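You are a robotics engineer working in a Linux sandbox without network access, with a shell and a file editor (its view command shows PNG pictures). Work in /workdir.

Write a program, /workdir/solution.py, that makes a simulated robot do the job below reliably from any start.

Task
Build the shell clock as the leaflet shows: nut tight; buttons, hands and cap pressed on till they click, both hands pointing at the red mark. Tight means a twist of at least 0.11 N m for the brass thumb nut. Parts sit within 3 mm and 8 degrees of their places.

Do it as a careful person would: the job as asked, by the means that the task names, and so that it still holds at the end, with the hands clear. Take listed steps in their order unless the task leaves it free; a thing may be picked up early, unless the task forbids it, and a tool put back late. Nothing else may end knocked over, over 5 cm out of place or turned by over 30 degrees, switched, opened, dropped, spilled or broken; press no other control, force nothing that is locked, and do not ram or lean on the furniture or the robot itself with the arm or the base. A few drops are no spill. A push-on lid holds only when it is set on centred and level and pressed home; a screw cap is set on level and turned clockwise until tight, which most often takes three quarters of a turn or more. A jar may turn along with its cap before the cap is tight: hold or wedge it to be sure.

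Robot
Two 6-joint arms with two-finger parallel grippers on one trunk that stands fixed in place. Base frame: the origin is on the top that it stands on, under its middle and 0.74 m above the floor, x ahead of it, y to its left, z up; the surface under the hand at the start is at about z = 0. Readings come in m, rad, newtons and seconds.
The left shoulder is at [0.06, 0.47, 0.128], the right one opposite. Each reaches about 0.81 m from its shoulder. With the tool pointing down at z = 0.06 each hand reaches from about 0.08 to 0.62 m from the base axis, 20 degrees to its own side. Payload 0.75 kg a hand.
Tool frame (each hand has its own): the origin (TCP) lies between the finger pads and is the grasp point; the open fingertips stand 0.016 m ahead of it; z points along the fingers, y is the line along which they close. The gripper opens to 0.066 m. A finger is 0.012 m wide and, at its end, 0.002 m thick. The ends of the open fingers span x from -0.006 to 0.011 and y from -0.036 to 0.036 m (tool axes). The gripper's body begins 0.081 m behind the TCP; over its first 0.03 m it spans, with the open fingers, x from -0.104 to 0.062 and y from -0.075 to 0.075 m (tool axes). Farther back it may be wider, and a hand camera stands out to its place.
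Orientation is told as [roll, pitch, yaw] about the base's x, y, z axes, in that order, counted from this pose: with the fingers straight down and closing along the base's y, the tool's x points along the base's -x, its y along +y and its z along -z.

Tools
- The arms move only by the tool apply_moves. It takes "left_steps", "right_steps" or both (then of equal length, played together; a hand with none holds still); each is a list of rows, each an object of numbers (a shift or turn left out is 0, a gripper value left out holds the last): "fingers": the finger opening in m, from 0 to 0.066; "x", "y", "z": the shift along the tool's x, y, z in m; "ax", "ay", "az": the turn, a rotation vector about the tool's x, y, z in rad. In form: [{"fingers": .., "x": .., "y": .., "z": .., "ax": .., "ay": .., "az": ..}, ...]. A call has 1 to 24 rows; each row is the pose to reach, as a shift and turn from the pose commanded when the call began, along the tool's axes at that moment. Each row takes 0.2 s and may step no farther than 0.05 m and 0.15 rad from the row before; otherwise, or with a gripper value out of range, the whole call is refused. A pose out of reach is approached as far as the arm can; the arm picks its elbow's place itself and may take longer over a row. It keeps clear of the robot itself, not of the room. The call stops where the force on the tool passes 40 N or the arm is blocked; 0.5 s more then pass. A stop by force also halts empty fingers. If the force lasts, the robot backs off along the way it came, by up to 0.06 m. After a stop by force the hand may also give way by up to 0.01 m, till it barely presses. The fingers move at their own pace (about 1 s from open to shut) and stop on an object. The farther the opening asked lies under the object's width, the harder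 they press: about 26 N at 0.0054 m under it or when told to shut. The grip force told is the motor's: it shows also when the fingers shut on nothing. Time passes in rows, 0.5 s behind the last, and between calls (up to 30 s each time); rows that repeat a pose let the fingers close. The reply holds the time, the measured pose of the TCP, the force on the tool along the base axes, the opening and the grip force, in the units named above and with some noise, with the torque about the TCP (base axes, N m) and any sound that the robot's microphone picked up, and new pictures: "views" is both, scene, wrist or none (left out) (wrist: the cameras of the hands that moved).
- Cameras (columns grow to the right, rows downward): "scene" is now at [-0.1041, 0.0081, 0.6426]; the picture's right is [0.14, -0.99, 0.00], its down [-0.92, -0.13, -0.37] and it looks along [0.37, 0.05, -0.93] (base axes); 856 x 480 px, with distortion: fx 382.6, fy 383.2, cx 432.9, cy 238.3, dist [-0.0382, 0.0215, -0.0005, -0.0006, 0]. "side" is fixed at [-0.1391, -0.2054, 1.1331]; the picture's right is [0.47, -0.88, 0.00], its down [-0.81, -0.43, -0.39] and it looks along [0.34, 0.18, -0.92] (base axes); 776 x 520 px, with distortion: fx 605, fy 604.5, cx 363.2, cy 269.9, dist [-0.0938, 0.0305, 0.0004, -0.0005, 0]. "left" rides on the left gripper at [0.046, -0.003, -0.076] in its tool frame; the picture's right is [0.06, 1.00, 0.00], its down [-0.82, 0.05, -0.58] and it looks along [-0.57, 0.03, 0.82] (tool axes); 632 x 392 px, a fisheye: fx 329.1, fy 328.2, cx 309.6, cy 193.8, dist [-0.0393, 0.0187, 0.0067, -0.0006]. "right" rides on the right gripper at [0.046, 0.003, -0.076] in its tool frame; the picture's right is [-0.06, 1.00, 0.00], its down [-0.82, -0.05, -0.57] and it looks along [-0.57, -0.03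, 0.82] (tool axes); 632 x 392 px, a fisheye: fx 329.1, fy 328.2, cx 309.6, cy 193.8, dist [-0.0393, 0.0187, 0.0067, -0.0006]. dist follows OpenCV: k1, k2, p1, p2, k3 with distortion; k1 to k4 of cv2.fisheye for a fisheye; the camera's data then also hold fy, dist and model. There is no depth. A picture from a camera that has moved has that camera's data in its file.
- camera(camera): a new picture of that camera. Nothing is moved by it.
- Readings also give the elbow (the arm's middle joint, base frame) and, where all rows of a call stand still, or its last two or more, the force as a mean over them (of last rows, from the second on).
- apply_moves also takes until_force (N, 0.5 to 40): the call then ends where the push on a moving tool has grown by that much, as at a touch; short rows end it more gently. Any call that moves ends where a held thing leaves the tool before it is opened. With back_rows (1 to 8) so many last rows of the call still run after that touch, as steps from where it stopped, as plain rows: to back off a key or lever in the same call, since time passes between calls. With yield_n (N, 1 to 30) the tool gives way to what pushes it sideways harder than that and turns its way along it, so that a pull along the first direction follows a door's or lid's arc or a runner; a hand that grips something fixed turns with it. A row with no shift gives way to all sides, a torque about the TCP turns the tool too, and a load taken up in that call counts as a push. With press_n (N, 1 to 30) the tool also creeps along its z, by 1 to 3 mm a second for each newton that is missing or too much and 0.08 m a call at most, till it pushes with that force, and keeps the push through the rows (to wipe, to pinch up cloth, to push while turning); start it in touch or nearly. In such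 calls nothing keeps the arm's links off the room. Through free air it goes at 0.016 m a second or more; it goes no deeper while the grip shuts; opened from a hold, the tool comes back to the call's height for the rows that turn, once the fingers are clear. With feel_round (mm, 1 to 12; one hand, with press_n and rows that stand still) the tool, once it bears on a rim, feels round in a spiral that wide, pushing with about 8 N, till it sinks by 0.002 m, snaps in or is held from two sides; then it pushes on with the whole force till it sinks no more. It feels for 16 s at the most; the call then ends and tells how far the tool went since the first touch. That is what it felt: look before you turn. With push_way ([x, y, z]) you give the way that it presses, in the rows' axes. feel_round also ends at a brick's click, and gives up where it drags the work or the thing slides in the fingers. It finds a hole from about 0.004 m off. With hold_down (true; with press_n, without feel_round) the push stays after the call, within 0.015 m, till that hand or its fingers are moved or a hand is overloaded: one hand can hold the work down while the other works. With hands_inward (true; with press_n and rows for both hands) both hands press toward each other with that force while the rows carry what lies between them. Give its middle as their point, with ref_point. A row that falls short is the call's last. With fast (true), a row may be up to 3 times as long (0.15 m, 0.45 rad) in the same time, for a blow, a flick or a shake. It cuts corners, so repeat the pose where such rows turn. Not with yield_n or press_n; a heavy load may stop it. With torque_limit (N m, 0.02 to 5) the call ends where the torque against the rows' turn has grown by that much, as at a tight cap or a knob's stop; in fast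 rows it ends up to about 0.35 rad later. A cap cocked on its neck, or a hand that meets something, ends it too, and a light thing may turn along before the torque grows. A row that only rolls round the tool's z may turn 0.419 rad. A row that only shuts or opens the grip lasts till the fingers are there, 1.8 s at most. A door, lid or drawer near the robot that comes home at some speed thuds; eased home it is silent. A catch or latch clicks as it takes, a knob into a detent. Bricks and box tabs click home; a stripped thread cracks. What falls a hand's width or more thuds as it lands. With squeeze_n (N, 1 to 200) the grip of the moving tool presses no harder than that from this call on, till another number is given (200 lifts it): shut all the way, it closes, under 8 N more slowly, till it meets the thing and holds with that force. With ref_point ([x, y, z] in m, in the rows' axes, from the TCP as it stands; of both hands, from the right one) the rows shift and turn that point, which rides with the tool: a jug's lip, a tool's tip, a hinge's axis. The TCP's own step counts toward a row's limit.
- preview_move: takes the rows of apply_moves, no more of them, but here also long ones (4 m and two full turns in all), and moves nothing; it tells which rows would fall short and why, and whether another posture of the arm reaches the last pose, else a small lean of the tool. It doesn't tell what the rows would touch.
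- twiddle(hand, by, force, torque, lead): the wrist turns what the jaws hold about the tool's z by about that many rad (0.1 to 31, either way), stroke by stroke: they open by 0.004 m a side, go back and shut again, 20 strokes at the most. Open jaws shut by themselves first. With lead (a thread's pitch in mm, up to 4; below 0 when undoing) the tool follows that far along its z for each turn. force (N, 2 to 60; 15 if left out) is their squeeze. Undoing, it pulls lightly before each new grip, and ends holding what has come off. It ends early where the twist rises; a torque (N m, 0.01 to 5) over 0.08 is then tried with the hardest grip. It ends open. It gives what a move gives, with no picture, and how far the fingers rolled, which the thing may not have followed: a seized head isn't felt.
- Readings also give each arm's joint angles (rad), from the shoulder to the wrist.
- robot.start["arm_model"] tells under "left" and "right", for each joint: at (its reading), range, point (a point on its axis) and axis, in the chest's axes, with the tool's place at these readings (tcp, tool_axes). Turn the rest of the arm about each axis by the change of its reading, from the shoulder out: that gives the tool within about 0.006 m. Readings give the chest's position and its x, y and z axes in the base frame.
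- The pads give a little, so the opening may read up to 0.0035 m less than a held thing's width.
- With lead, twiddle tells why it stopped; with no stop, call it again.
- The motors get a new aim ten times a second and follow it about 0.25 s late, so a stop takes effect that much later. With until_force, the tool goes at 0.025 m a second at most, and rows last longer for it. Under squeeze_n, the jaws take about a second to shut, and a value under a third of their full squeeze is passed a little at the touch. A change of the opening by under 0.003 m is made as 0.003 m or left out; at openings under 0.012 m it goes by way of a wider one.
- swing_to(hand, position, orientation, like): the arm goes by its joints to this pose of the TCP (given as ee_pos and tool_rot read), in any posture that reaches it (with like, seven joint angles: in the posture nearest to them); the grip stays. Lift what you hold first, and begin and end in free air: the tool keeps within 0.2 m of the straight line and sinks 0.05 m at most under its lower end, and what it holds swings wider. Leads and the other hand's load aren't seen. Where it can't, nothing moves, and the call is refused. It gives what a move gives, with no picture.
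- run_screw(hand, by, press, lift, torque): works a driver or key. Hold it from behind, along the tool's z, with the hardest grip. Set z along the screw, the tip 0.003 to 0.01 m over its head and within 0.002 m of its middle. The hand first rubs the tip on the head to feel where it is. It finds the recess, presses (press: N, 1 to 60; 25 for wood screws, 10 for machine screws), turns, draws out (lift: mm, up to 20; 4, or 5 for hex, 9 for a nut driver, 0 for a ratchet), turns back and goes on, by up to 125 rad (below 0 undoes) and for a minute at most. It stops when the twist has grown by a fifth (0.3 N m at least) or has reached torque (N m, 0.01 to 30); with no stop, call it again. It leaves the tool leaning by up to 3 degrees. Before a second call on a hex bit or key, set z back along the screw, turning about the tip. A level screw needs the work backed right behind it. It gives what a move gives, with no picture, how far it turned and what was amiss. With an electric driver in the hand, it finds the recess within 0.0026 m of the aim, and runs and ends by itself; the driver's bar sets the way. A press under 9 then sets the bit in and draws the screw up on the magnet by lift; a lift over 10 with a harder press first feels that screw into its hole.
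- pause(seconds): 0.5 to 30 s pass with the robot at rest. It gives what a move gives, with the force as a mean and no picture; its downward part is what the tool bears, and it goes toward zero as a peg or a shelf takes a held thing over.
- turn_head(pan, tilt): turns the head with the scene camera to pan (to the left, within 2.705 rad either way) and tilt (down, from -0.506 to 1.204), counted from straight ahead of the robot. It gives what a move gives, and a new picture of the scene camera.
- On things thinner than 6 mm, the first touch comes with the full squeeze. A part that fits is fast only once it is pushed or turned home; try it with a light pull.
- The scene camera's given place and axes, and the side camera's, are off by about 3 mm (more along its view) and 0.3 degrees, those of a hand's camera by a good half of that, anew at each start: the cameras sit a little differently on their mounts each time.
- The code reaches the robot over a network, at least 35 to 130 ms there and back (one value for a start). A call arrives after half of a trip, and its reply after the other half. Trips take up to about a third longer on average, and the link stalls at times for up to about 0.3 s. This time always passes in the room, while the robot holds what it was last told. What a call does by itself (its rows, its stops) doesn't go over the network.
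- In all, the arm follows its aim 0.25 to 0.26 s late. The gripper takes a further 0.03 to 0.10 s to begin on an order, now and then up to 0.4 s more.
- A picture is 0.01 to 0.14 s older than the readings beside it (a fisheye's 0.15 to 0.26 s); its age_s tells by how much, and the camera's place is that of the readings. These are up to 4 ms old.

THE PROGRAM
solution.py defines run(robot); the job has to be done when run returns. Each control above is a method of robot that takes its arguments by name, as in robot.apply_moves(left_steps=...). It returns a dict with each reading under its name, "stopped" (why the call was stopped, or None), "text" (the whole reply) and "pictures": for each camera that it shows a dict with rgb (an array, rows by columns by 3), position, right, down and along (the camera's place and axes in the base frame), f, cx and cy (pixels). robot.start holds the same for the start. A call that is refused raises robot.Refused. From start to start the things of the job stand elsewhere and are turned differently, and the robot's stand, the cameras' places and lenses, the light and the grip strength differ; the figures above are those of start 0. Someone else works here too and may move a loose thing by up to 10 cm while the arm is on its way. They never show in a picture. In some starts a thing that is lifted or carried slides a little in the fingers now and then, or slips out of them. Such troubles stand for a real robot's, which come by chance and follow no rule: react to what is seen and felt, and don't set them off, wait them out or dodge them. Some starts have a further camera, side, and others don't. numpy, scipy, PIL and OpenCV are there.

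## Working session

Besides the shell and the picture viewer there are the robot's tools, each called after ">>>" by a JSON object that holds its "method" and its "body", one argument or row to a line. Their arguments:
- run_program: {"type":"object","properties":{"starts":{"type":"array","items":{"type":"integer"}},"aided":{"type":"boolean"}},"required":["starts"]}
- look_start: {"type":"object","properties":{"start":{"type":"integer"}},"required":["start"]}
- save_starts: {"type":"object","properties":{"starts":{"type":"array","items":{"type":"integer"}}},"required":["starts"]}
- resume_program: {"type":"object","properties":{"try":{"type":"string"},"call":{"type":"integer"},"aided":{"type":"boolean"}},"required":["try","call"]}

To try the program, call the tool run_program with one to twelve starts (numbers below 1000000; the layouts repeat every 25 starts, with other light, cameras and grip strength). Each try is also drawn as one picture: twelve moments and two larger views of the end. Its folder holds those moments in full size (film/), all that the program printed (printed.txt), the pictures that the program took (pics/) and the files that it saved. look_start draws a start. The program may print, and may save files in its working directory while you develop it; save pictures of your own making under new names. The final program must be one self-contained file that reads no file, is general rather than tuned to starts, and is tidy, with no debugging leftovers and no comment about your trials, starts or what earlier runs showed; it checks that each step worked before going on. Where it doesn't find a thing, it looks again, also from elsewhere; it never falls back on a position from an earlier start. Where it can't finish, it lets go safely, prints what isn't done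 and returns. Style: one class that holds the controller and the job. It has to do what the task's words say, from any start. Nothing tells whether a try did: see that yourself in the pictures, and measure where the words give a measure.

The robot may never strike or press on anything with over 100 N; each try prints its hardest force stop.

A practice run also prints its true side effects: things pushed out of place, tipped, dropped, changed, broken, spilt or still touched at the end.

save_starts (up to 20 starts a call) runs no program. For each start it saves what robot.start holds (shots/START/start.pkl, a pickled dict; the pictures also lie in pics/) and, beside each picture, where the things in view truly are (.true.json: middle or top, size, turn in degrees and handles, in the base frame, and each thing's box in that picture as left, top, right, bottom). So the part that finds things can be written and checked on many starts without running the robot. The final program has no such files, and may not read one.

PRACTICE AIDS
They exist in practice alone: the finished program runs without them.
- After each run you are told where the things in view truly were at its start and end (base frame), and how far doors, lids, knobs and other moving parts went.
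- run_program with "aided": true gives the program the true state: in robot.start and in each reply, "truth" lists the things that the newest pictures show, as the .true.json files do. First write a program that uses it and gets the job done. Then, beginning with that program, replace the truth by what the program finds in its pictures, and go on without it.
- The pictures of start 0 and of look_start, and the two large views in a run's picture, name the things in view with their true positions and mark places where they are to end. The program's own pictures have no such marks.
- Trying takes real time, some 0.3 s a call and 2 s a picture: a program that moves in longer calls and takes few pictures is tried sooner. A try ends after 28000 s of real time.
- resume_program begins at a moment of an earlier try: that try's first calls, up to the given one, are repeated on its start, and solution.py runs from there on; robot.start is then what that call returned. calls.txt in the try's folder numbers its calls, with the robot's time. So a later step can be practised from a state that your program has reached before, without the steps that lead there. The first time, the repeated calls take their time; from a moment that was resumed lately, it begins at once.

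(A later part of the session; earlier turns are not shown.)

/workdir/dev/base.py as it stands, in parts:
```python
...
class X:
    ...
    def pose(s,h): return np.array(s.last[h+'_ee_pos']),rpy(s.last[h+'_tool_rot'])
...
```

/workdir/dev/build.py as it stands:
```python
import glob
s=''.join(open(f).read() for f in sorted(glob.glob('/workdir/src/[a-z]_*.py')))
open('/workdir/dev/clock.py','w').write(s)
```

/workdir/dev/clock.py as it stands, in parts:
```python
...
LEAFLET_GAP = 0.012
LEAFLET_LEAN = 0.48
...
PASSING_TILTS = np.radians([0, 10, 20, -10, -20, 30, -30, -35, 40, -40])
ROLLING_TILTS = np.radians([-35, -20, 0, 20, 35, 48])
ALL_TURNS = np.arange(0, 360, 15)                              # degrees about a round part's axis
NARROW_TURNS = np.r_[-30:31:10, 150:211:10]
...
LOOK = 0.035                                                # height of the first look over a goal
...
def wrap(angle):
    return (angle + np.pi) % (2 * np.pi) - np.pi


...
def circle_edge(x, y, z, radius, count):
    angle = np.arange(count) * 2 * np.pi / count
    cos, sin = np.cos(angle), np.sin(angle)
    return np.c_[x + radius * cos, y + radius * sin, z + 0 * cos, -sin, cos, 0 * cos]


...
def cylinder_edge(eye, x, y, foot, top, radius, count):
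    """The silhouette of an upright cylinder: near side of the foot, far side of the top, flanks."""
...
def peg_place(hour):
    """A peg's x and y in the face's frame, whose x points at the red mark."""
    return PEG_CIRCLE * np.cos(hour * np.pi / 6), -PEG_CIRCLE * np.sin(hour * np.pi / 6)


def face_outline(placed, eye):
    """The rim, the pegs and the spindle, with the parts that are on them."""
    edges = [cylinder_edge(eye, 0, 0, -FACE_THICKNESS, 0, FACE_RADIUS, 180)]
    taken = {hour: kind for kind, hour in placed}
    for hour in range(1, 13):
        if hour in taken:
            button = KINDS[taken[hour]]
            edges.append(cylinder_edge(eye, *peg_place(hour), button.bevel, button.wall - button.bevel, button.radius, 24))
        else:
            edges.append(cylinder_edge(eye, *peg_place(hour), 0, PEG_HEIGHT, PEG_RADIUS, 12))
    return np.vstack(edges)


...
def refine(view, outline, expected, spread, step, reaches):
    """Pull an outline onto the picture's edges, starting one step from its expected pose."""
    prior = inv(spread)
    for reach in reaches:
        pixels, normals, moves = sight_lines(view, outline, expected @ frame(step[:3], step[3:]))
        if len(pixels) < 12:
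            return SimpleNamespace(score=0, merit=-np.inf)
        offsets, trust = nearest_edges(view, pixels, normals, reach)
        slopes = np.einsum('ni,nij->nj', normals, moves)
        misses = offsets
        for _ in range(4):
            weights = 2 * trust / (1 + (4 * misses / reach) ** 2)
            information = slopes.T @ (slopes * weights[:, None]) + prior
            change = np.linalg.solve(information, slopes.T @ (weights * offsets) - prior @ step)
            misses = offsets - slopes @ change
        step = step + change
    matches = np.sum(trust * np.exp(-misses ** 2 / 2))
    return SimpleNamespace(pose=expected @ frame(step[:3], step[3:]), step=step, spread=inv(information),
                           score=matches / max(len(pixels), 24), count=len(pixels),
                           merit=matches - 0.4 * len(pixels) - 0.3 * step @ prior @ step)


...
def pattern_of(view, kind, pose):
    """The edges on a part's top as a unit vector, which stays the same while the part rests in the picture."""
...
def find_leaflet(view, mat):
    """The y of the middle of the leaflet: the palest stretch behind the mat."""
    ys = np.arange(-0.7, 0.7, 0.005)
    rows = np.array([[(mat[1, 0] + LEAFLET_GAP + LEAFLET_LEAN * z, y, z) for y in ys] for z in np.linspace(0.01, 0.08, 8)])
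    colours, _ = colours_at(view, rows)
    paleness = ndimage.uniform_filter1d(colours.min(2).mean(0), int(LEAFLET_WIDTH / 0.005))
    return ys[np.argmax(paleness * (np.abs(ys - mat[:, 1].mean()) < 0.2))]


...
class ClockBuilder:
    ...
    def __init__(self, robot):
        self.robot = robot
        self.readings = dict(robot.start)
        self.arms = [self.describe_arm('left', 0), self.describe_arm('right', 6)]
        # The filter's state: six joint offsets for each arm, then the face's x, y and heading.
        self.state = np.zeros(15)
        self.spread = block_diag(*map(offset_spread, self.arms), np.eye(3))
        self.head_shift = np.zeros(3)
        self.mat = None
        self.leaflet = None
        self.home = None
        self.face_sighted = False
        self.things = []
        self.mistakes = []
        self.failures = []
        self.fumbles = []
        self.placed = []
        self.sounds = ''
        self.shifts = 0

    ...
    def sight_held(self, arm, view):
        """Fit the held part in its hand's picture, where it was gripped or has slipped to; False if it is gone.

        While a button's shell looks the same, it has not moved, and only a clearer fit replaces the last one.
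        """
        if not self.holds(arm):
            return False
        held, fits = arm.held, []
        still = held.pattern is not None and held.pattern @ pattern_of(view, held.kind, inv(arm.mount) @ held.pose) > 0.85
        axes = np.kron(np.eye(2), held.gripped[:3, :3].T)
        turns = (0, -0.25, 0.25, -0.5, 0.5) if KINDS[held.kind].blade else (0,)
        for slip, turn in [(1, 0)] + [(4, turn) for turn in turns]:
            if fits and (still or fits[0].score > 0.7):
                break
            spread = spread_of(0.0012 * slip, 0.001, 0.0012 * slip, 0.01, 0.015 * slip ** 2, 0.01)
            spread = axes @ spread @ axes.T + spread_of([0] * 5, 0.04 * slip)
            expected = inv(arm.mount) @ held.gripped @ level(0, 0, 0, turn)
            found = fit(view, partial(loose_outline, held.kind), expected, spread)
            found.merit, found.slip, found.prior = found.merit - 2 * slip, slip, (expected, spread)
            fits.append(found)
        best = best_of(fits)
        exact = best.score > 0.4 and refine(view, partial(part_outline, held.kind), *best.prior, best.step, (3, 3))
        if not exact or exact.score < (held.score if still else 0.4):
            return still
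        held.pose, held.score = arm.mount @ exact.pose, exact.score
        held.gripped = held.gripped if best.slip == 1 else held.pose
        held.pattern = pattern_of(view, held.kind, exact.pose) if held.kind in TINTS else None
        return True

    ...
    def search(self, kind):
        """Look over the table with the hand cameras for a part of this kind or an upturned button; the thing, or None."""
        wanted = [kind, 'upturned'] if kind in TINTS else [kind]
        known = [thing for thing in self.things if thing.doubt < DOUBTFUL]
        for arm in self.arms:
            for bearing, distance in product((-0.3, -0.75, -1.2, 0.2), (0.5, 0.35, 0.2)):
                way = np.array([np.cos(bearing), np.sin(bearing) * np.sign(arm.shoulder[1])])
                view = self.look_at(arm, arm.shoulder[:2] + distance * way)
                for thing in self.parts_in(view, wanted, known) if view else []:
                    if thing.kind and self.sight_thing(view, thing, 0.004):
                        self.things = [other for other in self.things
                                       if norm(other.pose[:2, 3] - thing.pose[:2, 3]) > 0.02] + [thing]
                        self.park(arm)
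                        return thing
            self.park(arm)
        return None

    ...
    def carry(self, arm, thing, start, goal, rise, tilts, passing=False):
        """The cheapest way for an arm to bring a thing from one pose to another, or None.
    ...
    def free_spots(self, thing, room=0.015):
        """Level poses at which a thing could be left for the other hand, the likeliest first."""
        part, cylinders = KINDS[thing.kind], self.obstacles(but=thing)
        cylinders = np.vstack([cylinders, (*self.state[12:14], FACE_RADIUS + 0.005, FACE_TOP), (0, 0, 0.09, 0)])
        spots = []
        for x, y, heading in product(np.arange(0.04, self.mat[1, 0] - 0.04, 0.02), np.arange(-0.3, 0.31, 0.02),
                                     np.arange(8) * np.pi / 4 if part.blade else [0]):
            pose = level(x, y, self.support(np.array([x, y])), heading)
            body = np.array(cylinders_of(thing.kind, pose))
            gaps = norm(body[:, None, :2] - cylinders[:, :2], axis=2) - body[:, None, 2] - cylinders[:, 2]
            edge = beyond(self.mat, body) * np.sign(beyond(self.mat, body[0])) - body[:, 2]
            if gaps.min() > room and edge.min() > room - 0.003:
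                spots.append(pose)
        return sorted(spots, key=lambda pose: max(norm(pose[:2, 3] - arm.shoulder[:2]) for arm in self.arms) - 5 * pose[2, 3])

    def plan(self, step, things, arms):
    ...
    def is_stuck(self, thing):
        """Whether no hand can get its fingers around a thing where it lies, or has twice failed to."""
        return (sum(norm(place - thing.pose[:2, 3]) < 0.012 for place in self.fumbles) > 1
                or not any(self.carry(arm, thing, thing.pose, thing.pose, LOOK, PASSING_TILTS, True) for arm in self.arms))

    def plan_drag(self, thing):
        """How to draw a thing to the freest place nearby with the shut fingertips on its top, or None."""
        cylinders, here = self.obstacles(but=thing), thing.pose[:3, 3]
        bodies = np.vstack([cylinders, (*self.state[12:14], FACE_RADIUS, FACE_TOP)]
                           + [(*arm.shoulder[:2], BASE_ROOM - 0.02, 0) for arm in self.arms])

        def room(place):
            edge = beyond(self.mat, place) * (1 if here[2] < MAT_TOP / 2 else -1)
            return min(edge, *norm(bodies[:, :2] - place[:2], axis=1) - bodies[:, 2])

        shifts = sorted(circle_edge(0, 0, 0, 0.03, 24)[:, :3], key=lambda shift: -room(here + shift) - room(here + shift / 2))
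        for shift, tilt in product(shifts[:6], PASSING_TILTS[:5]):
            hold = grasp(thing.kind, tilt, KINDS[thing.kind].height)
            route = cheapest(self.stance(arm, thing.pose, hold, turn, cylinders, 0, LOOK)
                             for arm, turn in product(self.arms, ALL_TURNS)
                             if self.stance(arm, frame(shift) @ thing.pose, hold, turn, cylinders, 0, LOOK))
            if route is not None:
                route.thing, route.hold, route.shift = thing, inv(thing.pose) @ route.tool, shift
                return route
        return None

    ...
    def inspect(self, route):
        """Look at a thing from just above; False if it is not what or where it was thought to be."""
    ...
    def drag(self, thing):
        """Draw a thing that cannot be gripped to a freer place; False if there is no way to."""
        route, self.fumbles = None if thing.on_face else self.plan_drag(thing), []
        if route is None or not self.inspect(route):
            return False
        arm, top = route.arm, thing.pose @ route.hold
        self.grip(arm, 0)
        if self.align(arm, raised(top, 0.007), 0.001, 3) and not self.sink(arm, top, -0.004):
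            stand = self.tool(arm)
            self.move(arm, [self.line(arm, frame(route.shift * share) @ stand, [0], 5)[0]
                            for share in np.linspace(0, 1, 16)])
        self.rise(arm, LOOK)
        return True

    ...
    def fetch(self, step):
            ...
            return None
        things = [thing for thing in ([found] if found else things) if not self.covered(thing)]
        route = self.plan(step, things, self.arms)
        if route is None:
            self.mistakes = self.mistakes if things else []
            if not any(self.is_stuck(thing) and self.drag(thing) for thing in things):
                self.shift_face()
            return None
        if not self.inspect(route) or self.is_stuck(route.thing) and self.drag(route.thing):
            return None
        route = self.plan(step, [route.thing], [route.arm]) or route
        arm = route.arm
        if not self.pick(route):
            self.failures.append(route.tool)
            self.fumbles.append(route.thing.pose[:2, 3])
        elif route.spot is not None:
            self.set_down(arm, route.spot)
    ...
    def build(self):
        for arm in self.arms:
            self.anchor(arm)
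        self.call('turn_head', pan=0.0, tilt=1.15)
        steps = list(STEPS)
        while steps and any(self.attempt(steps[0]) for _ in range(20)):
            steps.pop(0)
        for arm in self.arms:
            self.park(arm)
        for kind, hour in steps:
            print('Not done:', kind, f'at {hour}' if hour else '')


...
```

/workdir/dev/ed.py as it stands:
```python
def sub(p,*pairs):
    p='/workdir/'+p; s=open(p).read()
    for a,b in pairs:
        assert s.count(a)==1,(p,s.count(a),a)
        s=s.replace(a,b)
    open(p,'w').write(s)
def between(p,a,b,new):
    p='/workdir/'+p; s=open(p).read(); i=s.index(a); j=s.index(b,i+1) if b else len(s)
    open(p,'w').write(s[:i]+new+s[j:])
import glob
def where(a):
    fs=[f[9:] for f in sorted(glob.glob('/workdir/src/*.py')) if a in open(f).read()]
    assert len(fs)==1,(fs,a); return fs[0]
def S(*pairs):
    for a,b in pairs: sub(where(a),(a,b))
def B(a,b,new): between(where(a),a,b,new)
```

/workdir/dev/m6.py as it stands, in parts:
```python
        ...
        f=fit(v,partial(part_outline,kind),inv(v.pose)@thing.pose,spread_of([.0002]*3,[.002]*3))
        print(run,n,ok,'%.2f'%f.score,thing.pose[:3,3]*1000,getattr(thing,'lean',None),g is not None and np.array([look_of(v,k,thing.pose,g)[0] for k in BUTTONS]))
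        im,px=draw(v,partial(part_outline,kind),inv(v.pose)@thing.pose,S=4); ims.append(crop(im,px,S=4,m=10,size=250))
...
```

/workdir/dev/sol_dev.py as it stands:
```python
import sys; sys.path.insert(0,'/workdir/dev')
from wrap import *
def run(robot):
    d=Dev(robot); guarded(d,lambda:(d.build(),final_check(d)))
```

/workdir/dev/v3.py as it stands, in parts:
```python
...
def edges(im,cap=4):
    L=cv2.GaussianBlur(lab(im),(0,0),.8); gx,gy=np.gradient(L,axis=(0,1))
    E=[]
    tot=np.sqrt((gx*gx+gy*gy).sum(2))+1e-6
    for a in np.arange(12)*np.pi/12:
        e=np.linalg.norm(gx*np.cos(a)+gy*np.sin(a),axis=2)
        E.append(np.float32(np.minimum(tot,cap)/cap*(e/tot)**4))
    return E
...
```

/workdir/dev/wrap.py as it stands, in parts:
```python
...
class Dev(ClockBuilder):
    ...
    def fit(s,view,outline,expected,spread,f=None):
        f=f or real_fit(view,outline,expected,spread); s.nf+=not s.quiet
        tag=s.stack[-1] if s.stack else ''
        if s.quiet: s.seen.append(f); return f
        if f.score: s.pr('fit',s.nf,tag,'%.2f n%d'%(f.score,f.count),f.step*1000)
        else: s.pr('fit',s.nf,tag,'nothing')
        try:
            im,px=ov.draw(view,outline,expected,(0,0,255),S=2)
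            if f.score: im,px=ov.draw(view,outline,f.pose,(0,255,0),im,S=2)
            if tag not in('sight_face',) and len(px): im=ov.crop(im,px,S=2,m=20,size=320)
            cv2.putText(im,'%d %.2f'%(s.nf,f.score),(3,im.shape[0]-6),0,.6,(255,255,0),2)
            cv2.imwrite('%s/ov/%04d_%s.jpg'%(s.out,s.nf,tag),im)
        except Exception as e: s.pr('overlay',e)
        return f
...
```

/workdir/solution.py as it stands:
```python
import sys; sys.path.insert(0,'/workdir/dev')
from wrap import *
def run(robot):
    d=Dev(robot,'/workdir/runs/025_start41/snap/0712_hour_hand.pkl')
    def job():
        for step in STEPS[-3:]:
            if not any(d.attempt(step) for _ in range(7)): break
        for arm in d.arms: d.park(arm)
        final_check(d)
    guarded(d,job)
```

>>> {"method": "resume_program", "body": {
  "try": "025_start41",
  "call": 712
}}

```text
start 41: the program ran to its end; ended at 1767 s after 169 calls; force stops 0; side effects: none; picture: runs/026_start41/film.png
truly, at the start (base frame, m): clock face middle [0.296, -0.056, 0.049], turned -90.0 degrees; cork washer middle [0.196, -0.256, 0.022], turned 90.0 degrees; drilled sand dollar middle [0.296, -0.256, 0.024], turned 90.0 degrees; starfish button middle [0.228, 0.312, 0.019], turned 77.0 degrees; scallop button middle [0.435, 0.307, 0.02], turned 34.0 degrees; scallop button middle [0.256, 0.124, 0.02], turned -90.0 degrees; scallop button middle [0.387, 0.116, 0.02], turned -121.0 degrees; cockle button middle [0.336, 0.124, 0.021], turned -90.0 degrees; cockle button middle [0.166, 0.219, 0.021], turned -91.0 degrees; cockle button middle [0.339, 0.214, 0.021], turned 129.0 degrees; cockle button middle [0.429, 0.214, 0.021], turned -153.0 degrees; sea glass button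 middle [0.103, 0.162, 0.009], turned -134.0 degrees; sea glass button middle [0.3, 0.308, 0.021], turned -150.0 degrees; sea glass button middle [0.256, 0.194, 0.021], turned -90.0 degrees; sea glass button middle [0.181, 0.264, 0.021], turned -90.0 degrees; brass thumb nut middle [0.379, -0.188, 0.016], turned 128.0 degrees
truly, at the end (base frame, m): clock face middle [0.285, -0.075, 0.049], turned -90.0 degrees; cork washer middle [0.285, -0.076, 0.044], turned 84.0 degrees; drilled sand dollar middle [0.285, -0.076, 0.049], turned 104.0 degrees; starfish button middle [0.374, -0.076, 0.049], turned 62.0 degrees; scallop button middle [0.285, 0.014, 0.05], turned 4.0 degrees; scallop button middle [0.285, -0.164, 0.05], turned -103.0 degrees; scallop button middle [0.196, -0.075, 0.05], turned -135.0 degrees; cockle button middle [0.208, -0.03, 0.051], turned -120.0 degrees; cockle button middle [0.362, -0.12, 0.051], turned -152.0 degrees; cockle button middle [0.208, -0.119, 0.051], turned 98.0 degrees; cockle button middle [0.362, -0.031, 0.051], turned 177.0 degrees; sea glass button middle [0.24, -0.152, 0.051], turned 0.0 degrees; sea glass button middle [0.33, 0.002, 0.051], turned 179.0 degrees; sea glass button middle [0.241, 0.002, 0.051], turned -150.0 degrees; sea glass button middle [0.329, -0.152, 0.051], turned -135.0 degrees; brass thumb nut middle [0.285, -0.075, 0.057], turned 123.0 degrees
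Breaking off a go at the hour hand because of: ValueError('The truth value of an array with more than one element is ambiguous. Use a.any() or a.all()')
Breaking off a go at the hour hand because of: ValueError('The truth value of an array with more than one element is ambiguous. Use a.any() or a.all()')
Breaking off a go at the hour hand because of: ValueError('The truth value of an array with more than one element is ambiguous. Use a.any() or a.all()')
Breaking off a go at the hour hand because of: ValueError('The truth value of an array with more than one element is ambiguous. Use a.any() or a.all()')
done 15 calls 881 t 1766.5 cpu 43
```

```bash
cd /workdir; grep -v "fit \|  off" runs/026_start41/log.txt | cut -c1-170 | head -75
```

```text
 716 survey True face [298.1 -61.0  -7.2] hou:1.8 min:1.6 cap:1.0 ?:inf ?:inf ?:inf
 716 PLAN ('hour hand', None) t=1408 right cost 6.9 at [ 121.7 -332.7    0.0] turn 45 tilt 10 spot [180.0  40.0  12.0] cpu 4.3
 719 align x2 True [-1.4  0.3 -1.6] lag [ 4.6  9.8 10.2  2.1 -1.3  5.7]
 720 inspect -> True
 720 replan ('hour hand', None) t=1421 right cost 8.2 at [ 116.8 -328.0   -0.5] turn 27 tilt 20 spot [160.0   0.0  12.0] cpu 4.5
 722 align x1 False [-0.6 -1.0  1.2] lag [ 4.6  9.8 10.2  2.1 -1.3  5.7]
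 722 pick -> False
 722 STEP ('hour hand', None) False
 724 survey True face [298.1 -61.0  -7.2] hou:1.7 min:1.6 cap:0.8 ?:inf ?:inf ?:inf
 724 PLAN ('hour hand', None) t=1433 right cost 3.5 at [ 117.6 -326.5   12.0] turn 74 tilt 0 spot None cpu 1.8
 726 align x1 True [-0.8 -0.2 -1.5] lag [ 4.6  9.8 10.2  2.1 -1.3  5.7]
 727 inspect -> True
 727 replan ('hour hand', None) t=1442 right cost 9.7 at [ 116.4 -329.1    1.1] turn 41 tilt 20 spot [160.0   0.0  12.0] cpu 4.5
 730 align x2 False [-0.3  0.5 -0.2] lag [-1.8 11.2  6.6  2.7 -3.2 -4.0]
 730 pick -> False
 730 STEP ('hour hand', None) False
 732 survey True face [298.1 -61.0  -7.2] hou:1.7 min:1.6 cap:0.7 ?:inf ?:inf ?:inf
 732 PLAN ('hour hand', None) t=1457 right cost 3.5 at [ 117.6 -326.5   12.0] turn 74 tilt 0 spot None cpu 1.9
 734 align x1 True [0.3 0.9 0.6] lag [-1.8 11.2  6.6  2.7 -3.2 -4.0]
 735 inspect -> True
 735 is_stuck -> True
 735 NOTE drag right cost 0.0 at [ 116.8 -328.4    1.2] turn 71 tilt 10 shift [-26.0  15.0   0.0] cpu 0.0
 737 align x1 True [-0.6  0.9 -0.1] lag [-1.8 11.2  6.6  2.7 -3.2 -4.0]
 738 inspect -> True
 739 drag tip [ 115.9 -328.0   43.7] F [0.4 1.0 2.3] T -0.02 op 0.0/22 
 740 align x1 True [-0.1  0.2 -0.2] lag [-1.8 11.2  6.6  2.7 -3.2 -4.0]
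 741 sink tip [ 116.5 -327.9   11.5] F [0.2 0.0 2.7] T -0.02 op 0.0/21 
 742 sink tip [ 116.6 -328.1    9.6] F [1.8 0.1 4.7] T 0.02 op 0.0/21 
 743 sink tip [ 116.7 -328.0    9.1] F [-0.1 -2.3 23.2] T 0.05 op 0.0/21 
 743 sink -> False
 744 drag tip [  97.7 -316.8    9.3] F [ 6.5 -7.2 20.6] T 0.14 op 0.0/21 
 745 drag -> True
 745 STEP ('hour hand', None) False
 747 survey True face [298.1 -61.0  -7.2] hou:1.8 min:1.6 cap:0.8 ?:inf ?:inf ?:inf
 747 PLAN ('hour hand', None) t=1489 right cost 1.2 at [ 101.1 -322.5    0.0] turn 84 tilt 10 spot None cpu 2.0
 749 align x1 True [-0.8  0.6 -0.8] lag [-1.8 11.2  6.6  2.7 -3.2 -4.0]
 750 inspect -> True
 750 replan ('hour hand', None) t=1499 right cost 2.9 at [  97.2 -318.2    1.0] turn 80 tilt 0 spot None cpu 1.9
 752 align x1 True [-0.5  0.5  0.1] lag [-1.8 11.2  6.6  2.7 -3.2 -4.0]
 754 align x1 True [-0.9 -0.1  0.2] lag [-1.8 11.2  6.6  2.7 -3.2 -4.0]
 755 sink tip [  96.7 -317.5   11.0] F [-1.2  0.3  1.7] T -0.07 op 28.1/0 
 756 sink tip [  96.8 -317.3    8.2] F [-0.1  1.5  3.0] T -0.01 op 28.1/0 
 757 sink tip [  96.6 -317.8    6.1] F [-0.8  1.2  2.6] T -0.02 op 28.1/0 
 758 sink tip [  96.4 -317.9    3.9] F [0.9 0.4 2.4] T 0.00 op 28.1/0 
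 759 sink tip [  96.5 -318.4    3.6] F [1.0 0.9 1.8] T 0.05 op 28.1/0 
 759 sink -> True
 760 pick tip [  96.3 -318.9    3.0] F [0.5 0.2 3.3] T 0.06 op 14.1/29 
 761 pick -> True
 766 align x2 True [0.5 0.7 0.2] lag [-3.4 10.4 10.7 -0.1 -3.6 -1.8]
 768 descend held-seat [0.7 0.4 9.9] F [ 1.0  1.0 10.1] T 0.01 J7 1.42 op 14.1 
 768 sink -> False
 771 descend held-seat [-0.2 -0.9  9.9] F [-0.5  0.5 13.0] T 0.03 J7 1.42 op 14.1 
 771 sink -> False
 774 descend held-seat [ 0.1 -0.1  9.9] F [-0.3 -1.3 13.6] T 0.11 J7 1.42 op 14.1 
 774 sink -> False
 777 descend held-seat [-0.8  0.5  2.2] F [2.0 2.8 9.2] T 0.04 J7 1.43 op 14.1 
 777 sink -> True
 777 NOTE Traceback (most recent call last):
  File "/workdir/dev/wrap.py", line 90, in try_step
    try: r=super().try_step(step)
           ~~~~~~~~~~~~~~~~^^^^^^
  File "/workdir/dev/clock.py", line 1775, in try_step
    arm = self.fetch(step)
  File "/workdir/dev/clock.py", line 1757, in fetch
    elif self.mount(arm, step):
         ~~~~~~~~~~^^^^^^^^^^^
  File "/workdir/dev/wrap.py", line 99, in m
    try: r=getattr(ClockBuilder,name)(s,*a,**k)
           ~~~~~~~~~~~~~~~~~~~~~~~~~~^^^^^^^^^^
  File "/workdir/dev/clock.py", line 1492, in mount
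    goal = self.insert(arm, step, stance)
  File "/workdir/dev/wrap.py", line 102, in m
    if name in SAY and (r or name!='is_stuck'): s.pr(name,'->',getattr(r,'name',getattr(r,'kind',r)) if not isinstance(r,np.ndarray) else 'pose' if r.ndim>1 else r*1000)
                        ^
ValueError: The truth value of an array with more than one element is ambiguous. Use a.any() or a.all()
```

```bash
cd /workdir/dev; python - <<'E'
from ed import *
sub('dev/wrap.py',("(r or name!='is_stuck')","(name!='is_stuck' or r)"))
E
```

```text
(no output)
```

>>> {"method": "resume_program", "body": {
  "try": "025_start41",
  "call": 712
}}

```text
start 41: the program ran to its end; ended at 1695 s after 151 calls; force stops 0; side effects: none; picture: runs/027_start41/film.png
truly, at the start (base frame, m): clock face middle [0.296, -0.056, 0.049], turned -90.0 degrees; cork washer middle [0.196, -0.256, 0.022], turned 90.0 degrees; drilled sand dollar middle [0.296, -0.256, 0.024], turned 90.0 degrees; starfish button middle [0.228, 0.312, 0.019], turned 77.0 degrees; scallop button middle [0.435, 0.307, 0.02], turned 34.0 degrees; scallop button middle [0.256, 0.124, 0.02], turned -90.0 degrees; scallop button middle [0.387, 0.116, 0.02], turned -121.0 degrees; cockle button middle [0.336, 0.124, 0.021], turned -90.0 degrees; cockle button middle [0.166, 0.219, 0.021], turned -91.0 degrees; cockle button middle [0.339, 0.214, 0.021], turned 129.0 degrees; cockle button middle [0.429, 0.214, 0.021], turned -153.0 degrees; sea glass button middle [0.103, 0.162, 0.009], turned -134.0 degrees; sea glass button middle [0.3, 0.308, 0.021], turned -150.0 degrees; sea glass button middle [0.256, 0.194, 0.021], turned -90.0 degrees; sea glass button middle [0.181, 0.264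, 0.021], turned -90.0 degrees; brass thumb nut middle [0.379, -0.188, 0.016], turned 128.0 degrees
truly, at the end (base frame, m): clock face middle [0.292, -0.061, 0.049], turned -90.0 degrees; drilled sand dollar middle [0.292, -0.061, 0.049], turned 104.0 degrees; starfish button middle [0.381, -0.061, 0.049], turned 62.0 degrees; scallop button middle [0.292, 0.028, 0.05], turned 4.0 degrees; scallop button middle [0.292, -0.15, 0.05], turned -103.0 degrees; scallop button middle [0.203, -0.061, 0.05], turned -135.0 degrees; cockle button middle [0.215, -0.016, 0.051], turned -120.0 degrees; cockle button middle [0.369, -0.105, 0.051], turned -151.0 degrees; cockle button middle [0.215, -0.105, 0.051], turned 99.0 degrees; cockle button middle [0.369, -0.016, 0.051], turned 178.0 degrees; sea glass button middle [0.248, -0.138, 0.051], turned 0.0 degrees; sea glass button middle [0.337, 0.016, 0.051], turned 179.0 degrees; sea glass button middle [0.248, 0.016, 0.051], turned -150.0 degrees; sea glass button middle [0.337, -0.138, 0.051], turned -135.0 degrees; brass thumb nut middle [0.292, -0.061, 0.057], turned 123.0 degrees; hour hand middle [0.311, -0.061, 0.067], turned -90.0 degrees
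done 18 calls 863 t 1695.1 cpu 41
```

```bash
cd /workdir; grep "STEP\|NOTE final\|drag ->" runs/027_start41/log.txt | cut -c1-120; awk 'length>120{print FILENAME": "FNR": "length}' src/*.py; python -m pyflakes dev/clock.py; python -m pycodestyle --max-line-length=120 dev/clock.py | head; python - <<'E'
import re
s=open('/workdir/dev/clock.py').read()
import collections
c=collections.Counter(re.findall(r'[A-Za-z_]\w*',s))
import ast
t=ast.parse(s); names=set()
for n in ast.walk(t):
    if isinstance(n,ast.FunctionDef): names.add(n.name); names|={a.arg for a in n.args.args}
    if isinstance(n,ast.Name) and isinstance(n.ctx,ast.Store): names.add(n.id)
    if isinstance(n,ast.Attribute) and isinstance(n.ctx,ast.Store): names.add(n.attr)
    if isinstance(n,ast.keyword) and n.arg: names.add(n.arg)
print([n for n in names if c[n]<2])
# unused locals/args per function
for f in ast.walk(t):
    if isinstance(f,ast.FunctionDef):
        st={n.id for n in ast.walk(f) if isinstance(n,ast.Name) and isinstance(n.ctx,ast.Store)}|{a.arg for a in f.args.args}
        ld={n.id for n in ast.walk(f) if isinstance(n,ast.Name) and isinstance(n.ctx,ast.Load)}
        if st-ld-{'_'}: print(f.name,st-ld)
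attrs_st={n.attr for n in ast.walk(t) if isinstance(n,ast.Attribute) and isinstance(n.ctx,ast.Store)}|{k.arg for n in ast.walk(t) if isinstance(n,ast.Call) and getattr(n.func,'id','')=='SimpleNamespace' for k in n.keywords}
attrs_ld={n.attr for n in ast.walk(t) if isinstance(n,ast.Attribute) and isinstance(n.ctx,ast.Load)}
print(attrs_st-attrs_ld)
E
```

```text
 722 STEP ('hour hand', None) False
 733 STEP ('hour hand', None) False
 749 drag -> True
 749 STEP ('hour hand', None) False
 786 STEP ('hour hand', None) True
 820 STEP ('minute hand', None) True
 850 STEP ('cap', None) True
 854 NOTE final hour hand [ -0.9  -1.0   4.5 -28.3  24.3   5.1]
 855 NOTE final minute hand [  0.0  -0.7   2.6 -19.1  49.5   8.1]
 856 NOTE final cap [  0.1   0.3  -0.5  27.6 -21.0  -0.0]
 859 NOTE final hour hand [  0.8  -1.0   3.9 -49.8   0.3   3.6]
 860 NOTE final minute hand [ -0.4  -0.6   1.6 -34.7 -60.8 -14.5]
 861 NOTE final cap [-0.2  0.2 -0.5 18.1 10.8 -0.0]
src/c_vision.py: 64: 123
src/d_top.py: 77: 123
src/f_plan.py: 43: 122
src/f_plan.py: 91: 122
src/f_plan.py: 225: 126
src/f_plan.py: 253: 123
src/f_plan.py: 265: 126
['torque_limit', 'repeat', 'run', 'minlength', 'ksize', 'borderValue', 'pan', 'indexing', '__init__']
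survey {'position'}
stretch {'self'}
base_gap {'self'}
entry {'self'}
{None, 'count'}
python3.13: No module named pyflakes
python3.13: No module named pycodestyle
```

```bash
cd /workdir/dev; python - <<'E'
from ed import *
S(("""            edges.append(cylinder_edge(eye, *peg_place(hour), button.bevel, button.wall - button.bevel, button.radius, 24))
""","""            foot, top = button.bevel, button.wall - button.bevel
            edges.append(cylinder_edge(eye, *peg_place(hour), foot, top, button.radius, 24))
"""),
("""    rows = np.array([[(mat[1, 0] + LEAFLET_GAP + LEAFLET_LEAN * z, y, z) for y in ys] for z in np.linspace(0.01, 0.08, 8)])
""","""    rows = np.array([[(mat[1, 0] + LEAFLET_GAP + LEAFLET_LEAN * z, y, z) for y in ys]
                     for z in np.linspace(0.01, 0.08, 8)])
"""),
("""        still = held.pattern is not None and held.pattern @ pattern_of(view, held.kind, inv(arm.mount) @ held.pose) > 0.85
""","""        still = (held.pattern is not None
                 and held.pattern @ pattern_of(view, held.kind, inv(arm.mount) @ held.pose) > 0.85)
"""),
('''"""Look over the table with the hand cameras for a part of this kind or an upturned button; the thing, or None."""''',
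 '''"""Look over the table with the hand cameras for a part of this kind or an upturned button; it, or None."""'''),
("""        return sorted(spots, key=lambda pose: max(norm(pose[:2, 3] - arm.shoulder[:2]) for arm in self.arms) - 5 * pose[2, 3])
""","""        shoulders = np.array([arm.shoulder[:2] for arm in self.arms])
        return sorted(spots, key=lambda pose: norm(shoulders - pose[:2, 3], axis=1).max() - 5 * pose[2, 3])
"""),
("""        return (sum(norm(place - thing.pose[:2, 3]) < 0.012 for place in self.fumbles) > 1
                or not any(self.carry(arm, thing, thing.pose, thing.pose, LOOK, PASSING_TILTS, True) for arm in self.arms))
""","""        lifts = (self.carry(arm, thing, thing.pose, thing.pose, LOOK, PASSING_TILTS, True) for arm in self.arms)
        return sum(norm(place - thing.pose[:2, 3]) < 0.012 for place in self.fumbles) > 1 or not any(lifts)
"""),
("""        shifts = sorted(circle_edge(0, 0, 0, 0.03, 24)[:, :3], key=lambda shift: -room(here + shift) - room(here + shift / 2))
""","""        shifts = sorted(circle_edge(0, 0, 0, 0.03, 24)[:, :3],
                        key=lambda shift: -room(here + shift) - room(here + shift / 2))
"""),
("""                           score=matches / max(len(pixels), 24), count=len(pixels),
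""","""                           score=matches / max(len(pixels), 24),
"""),
("""            print('Not done:', kind, f'at {hour}' if hour else '')""","""            print(f'Not done: {kind} at {hour}' if hour else f'Not done: {kind}')"""),
("ALL_TURNS = np.arange(0, 360, 15)                              # degrees","ALL_TURNS = np.arange(0, 360, 15)                           # degrees"),
("""        route, self.fumbles = None if thing.on_face else self.plan_drag(thing), []
""","""        self.fumbles = []
        route = None if thing.on_face else self.plan_drag(thing)
"""),
("if not self.inspect(route) or self.is_stuck(route.thing) and self.drag(route.thing):","if not self.inspect(route) or (self.is_stuck(route.thing) and self.drag(route.thing)):"),
)
sub('dev/wrap.py',("'%.2f n%d'%(f.score,f.count)","'%.2f'%f.score"))
E
python build.py; awk 'length>120{print FILENAME": "FNR": "length}' clock.py; python -c "import clock"; cp sol_dev.py ../solution.py
```

```text
(no output)
```

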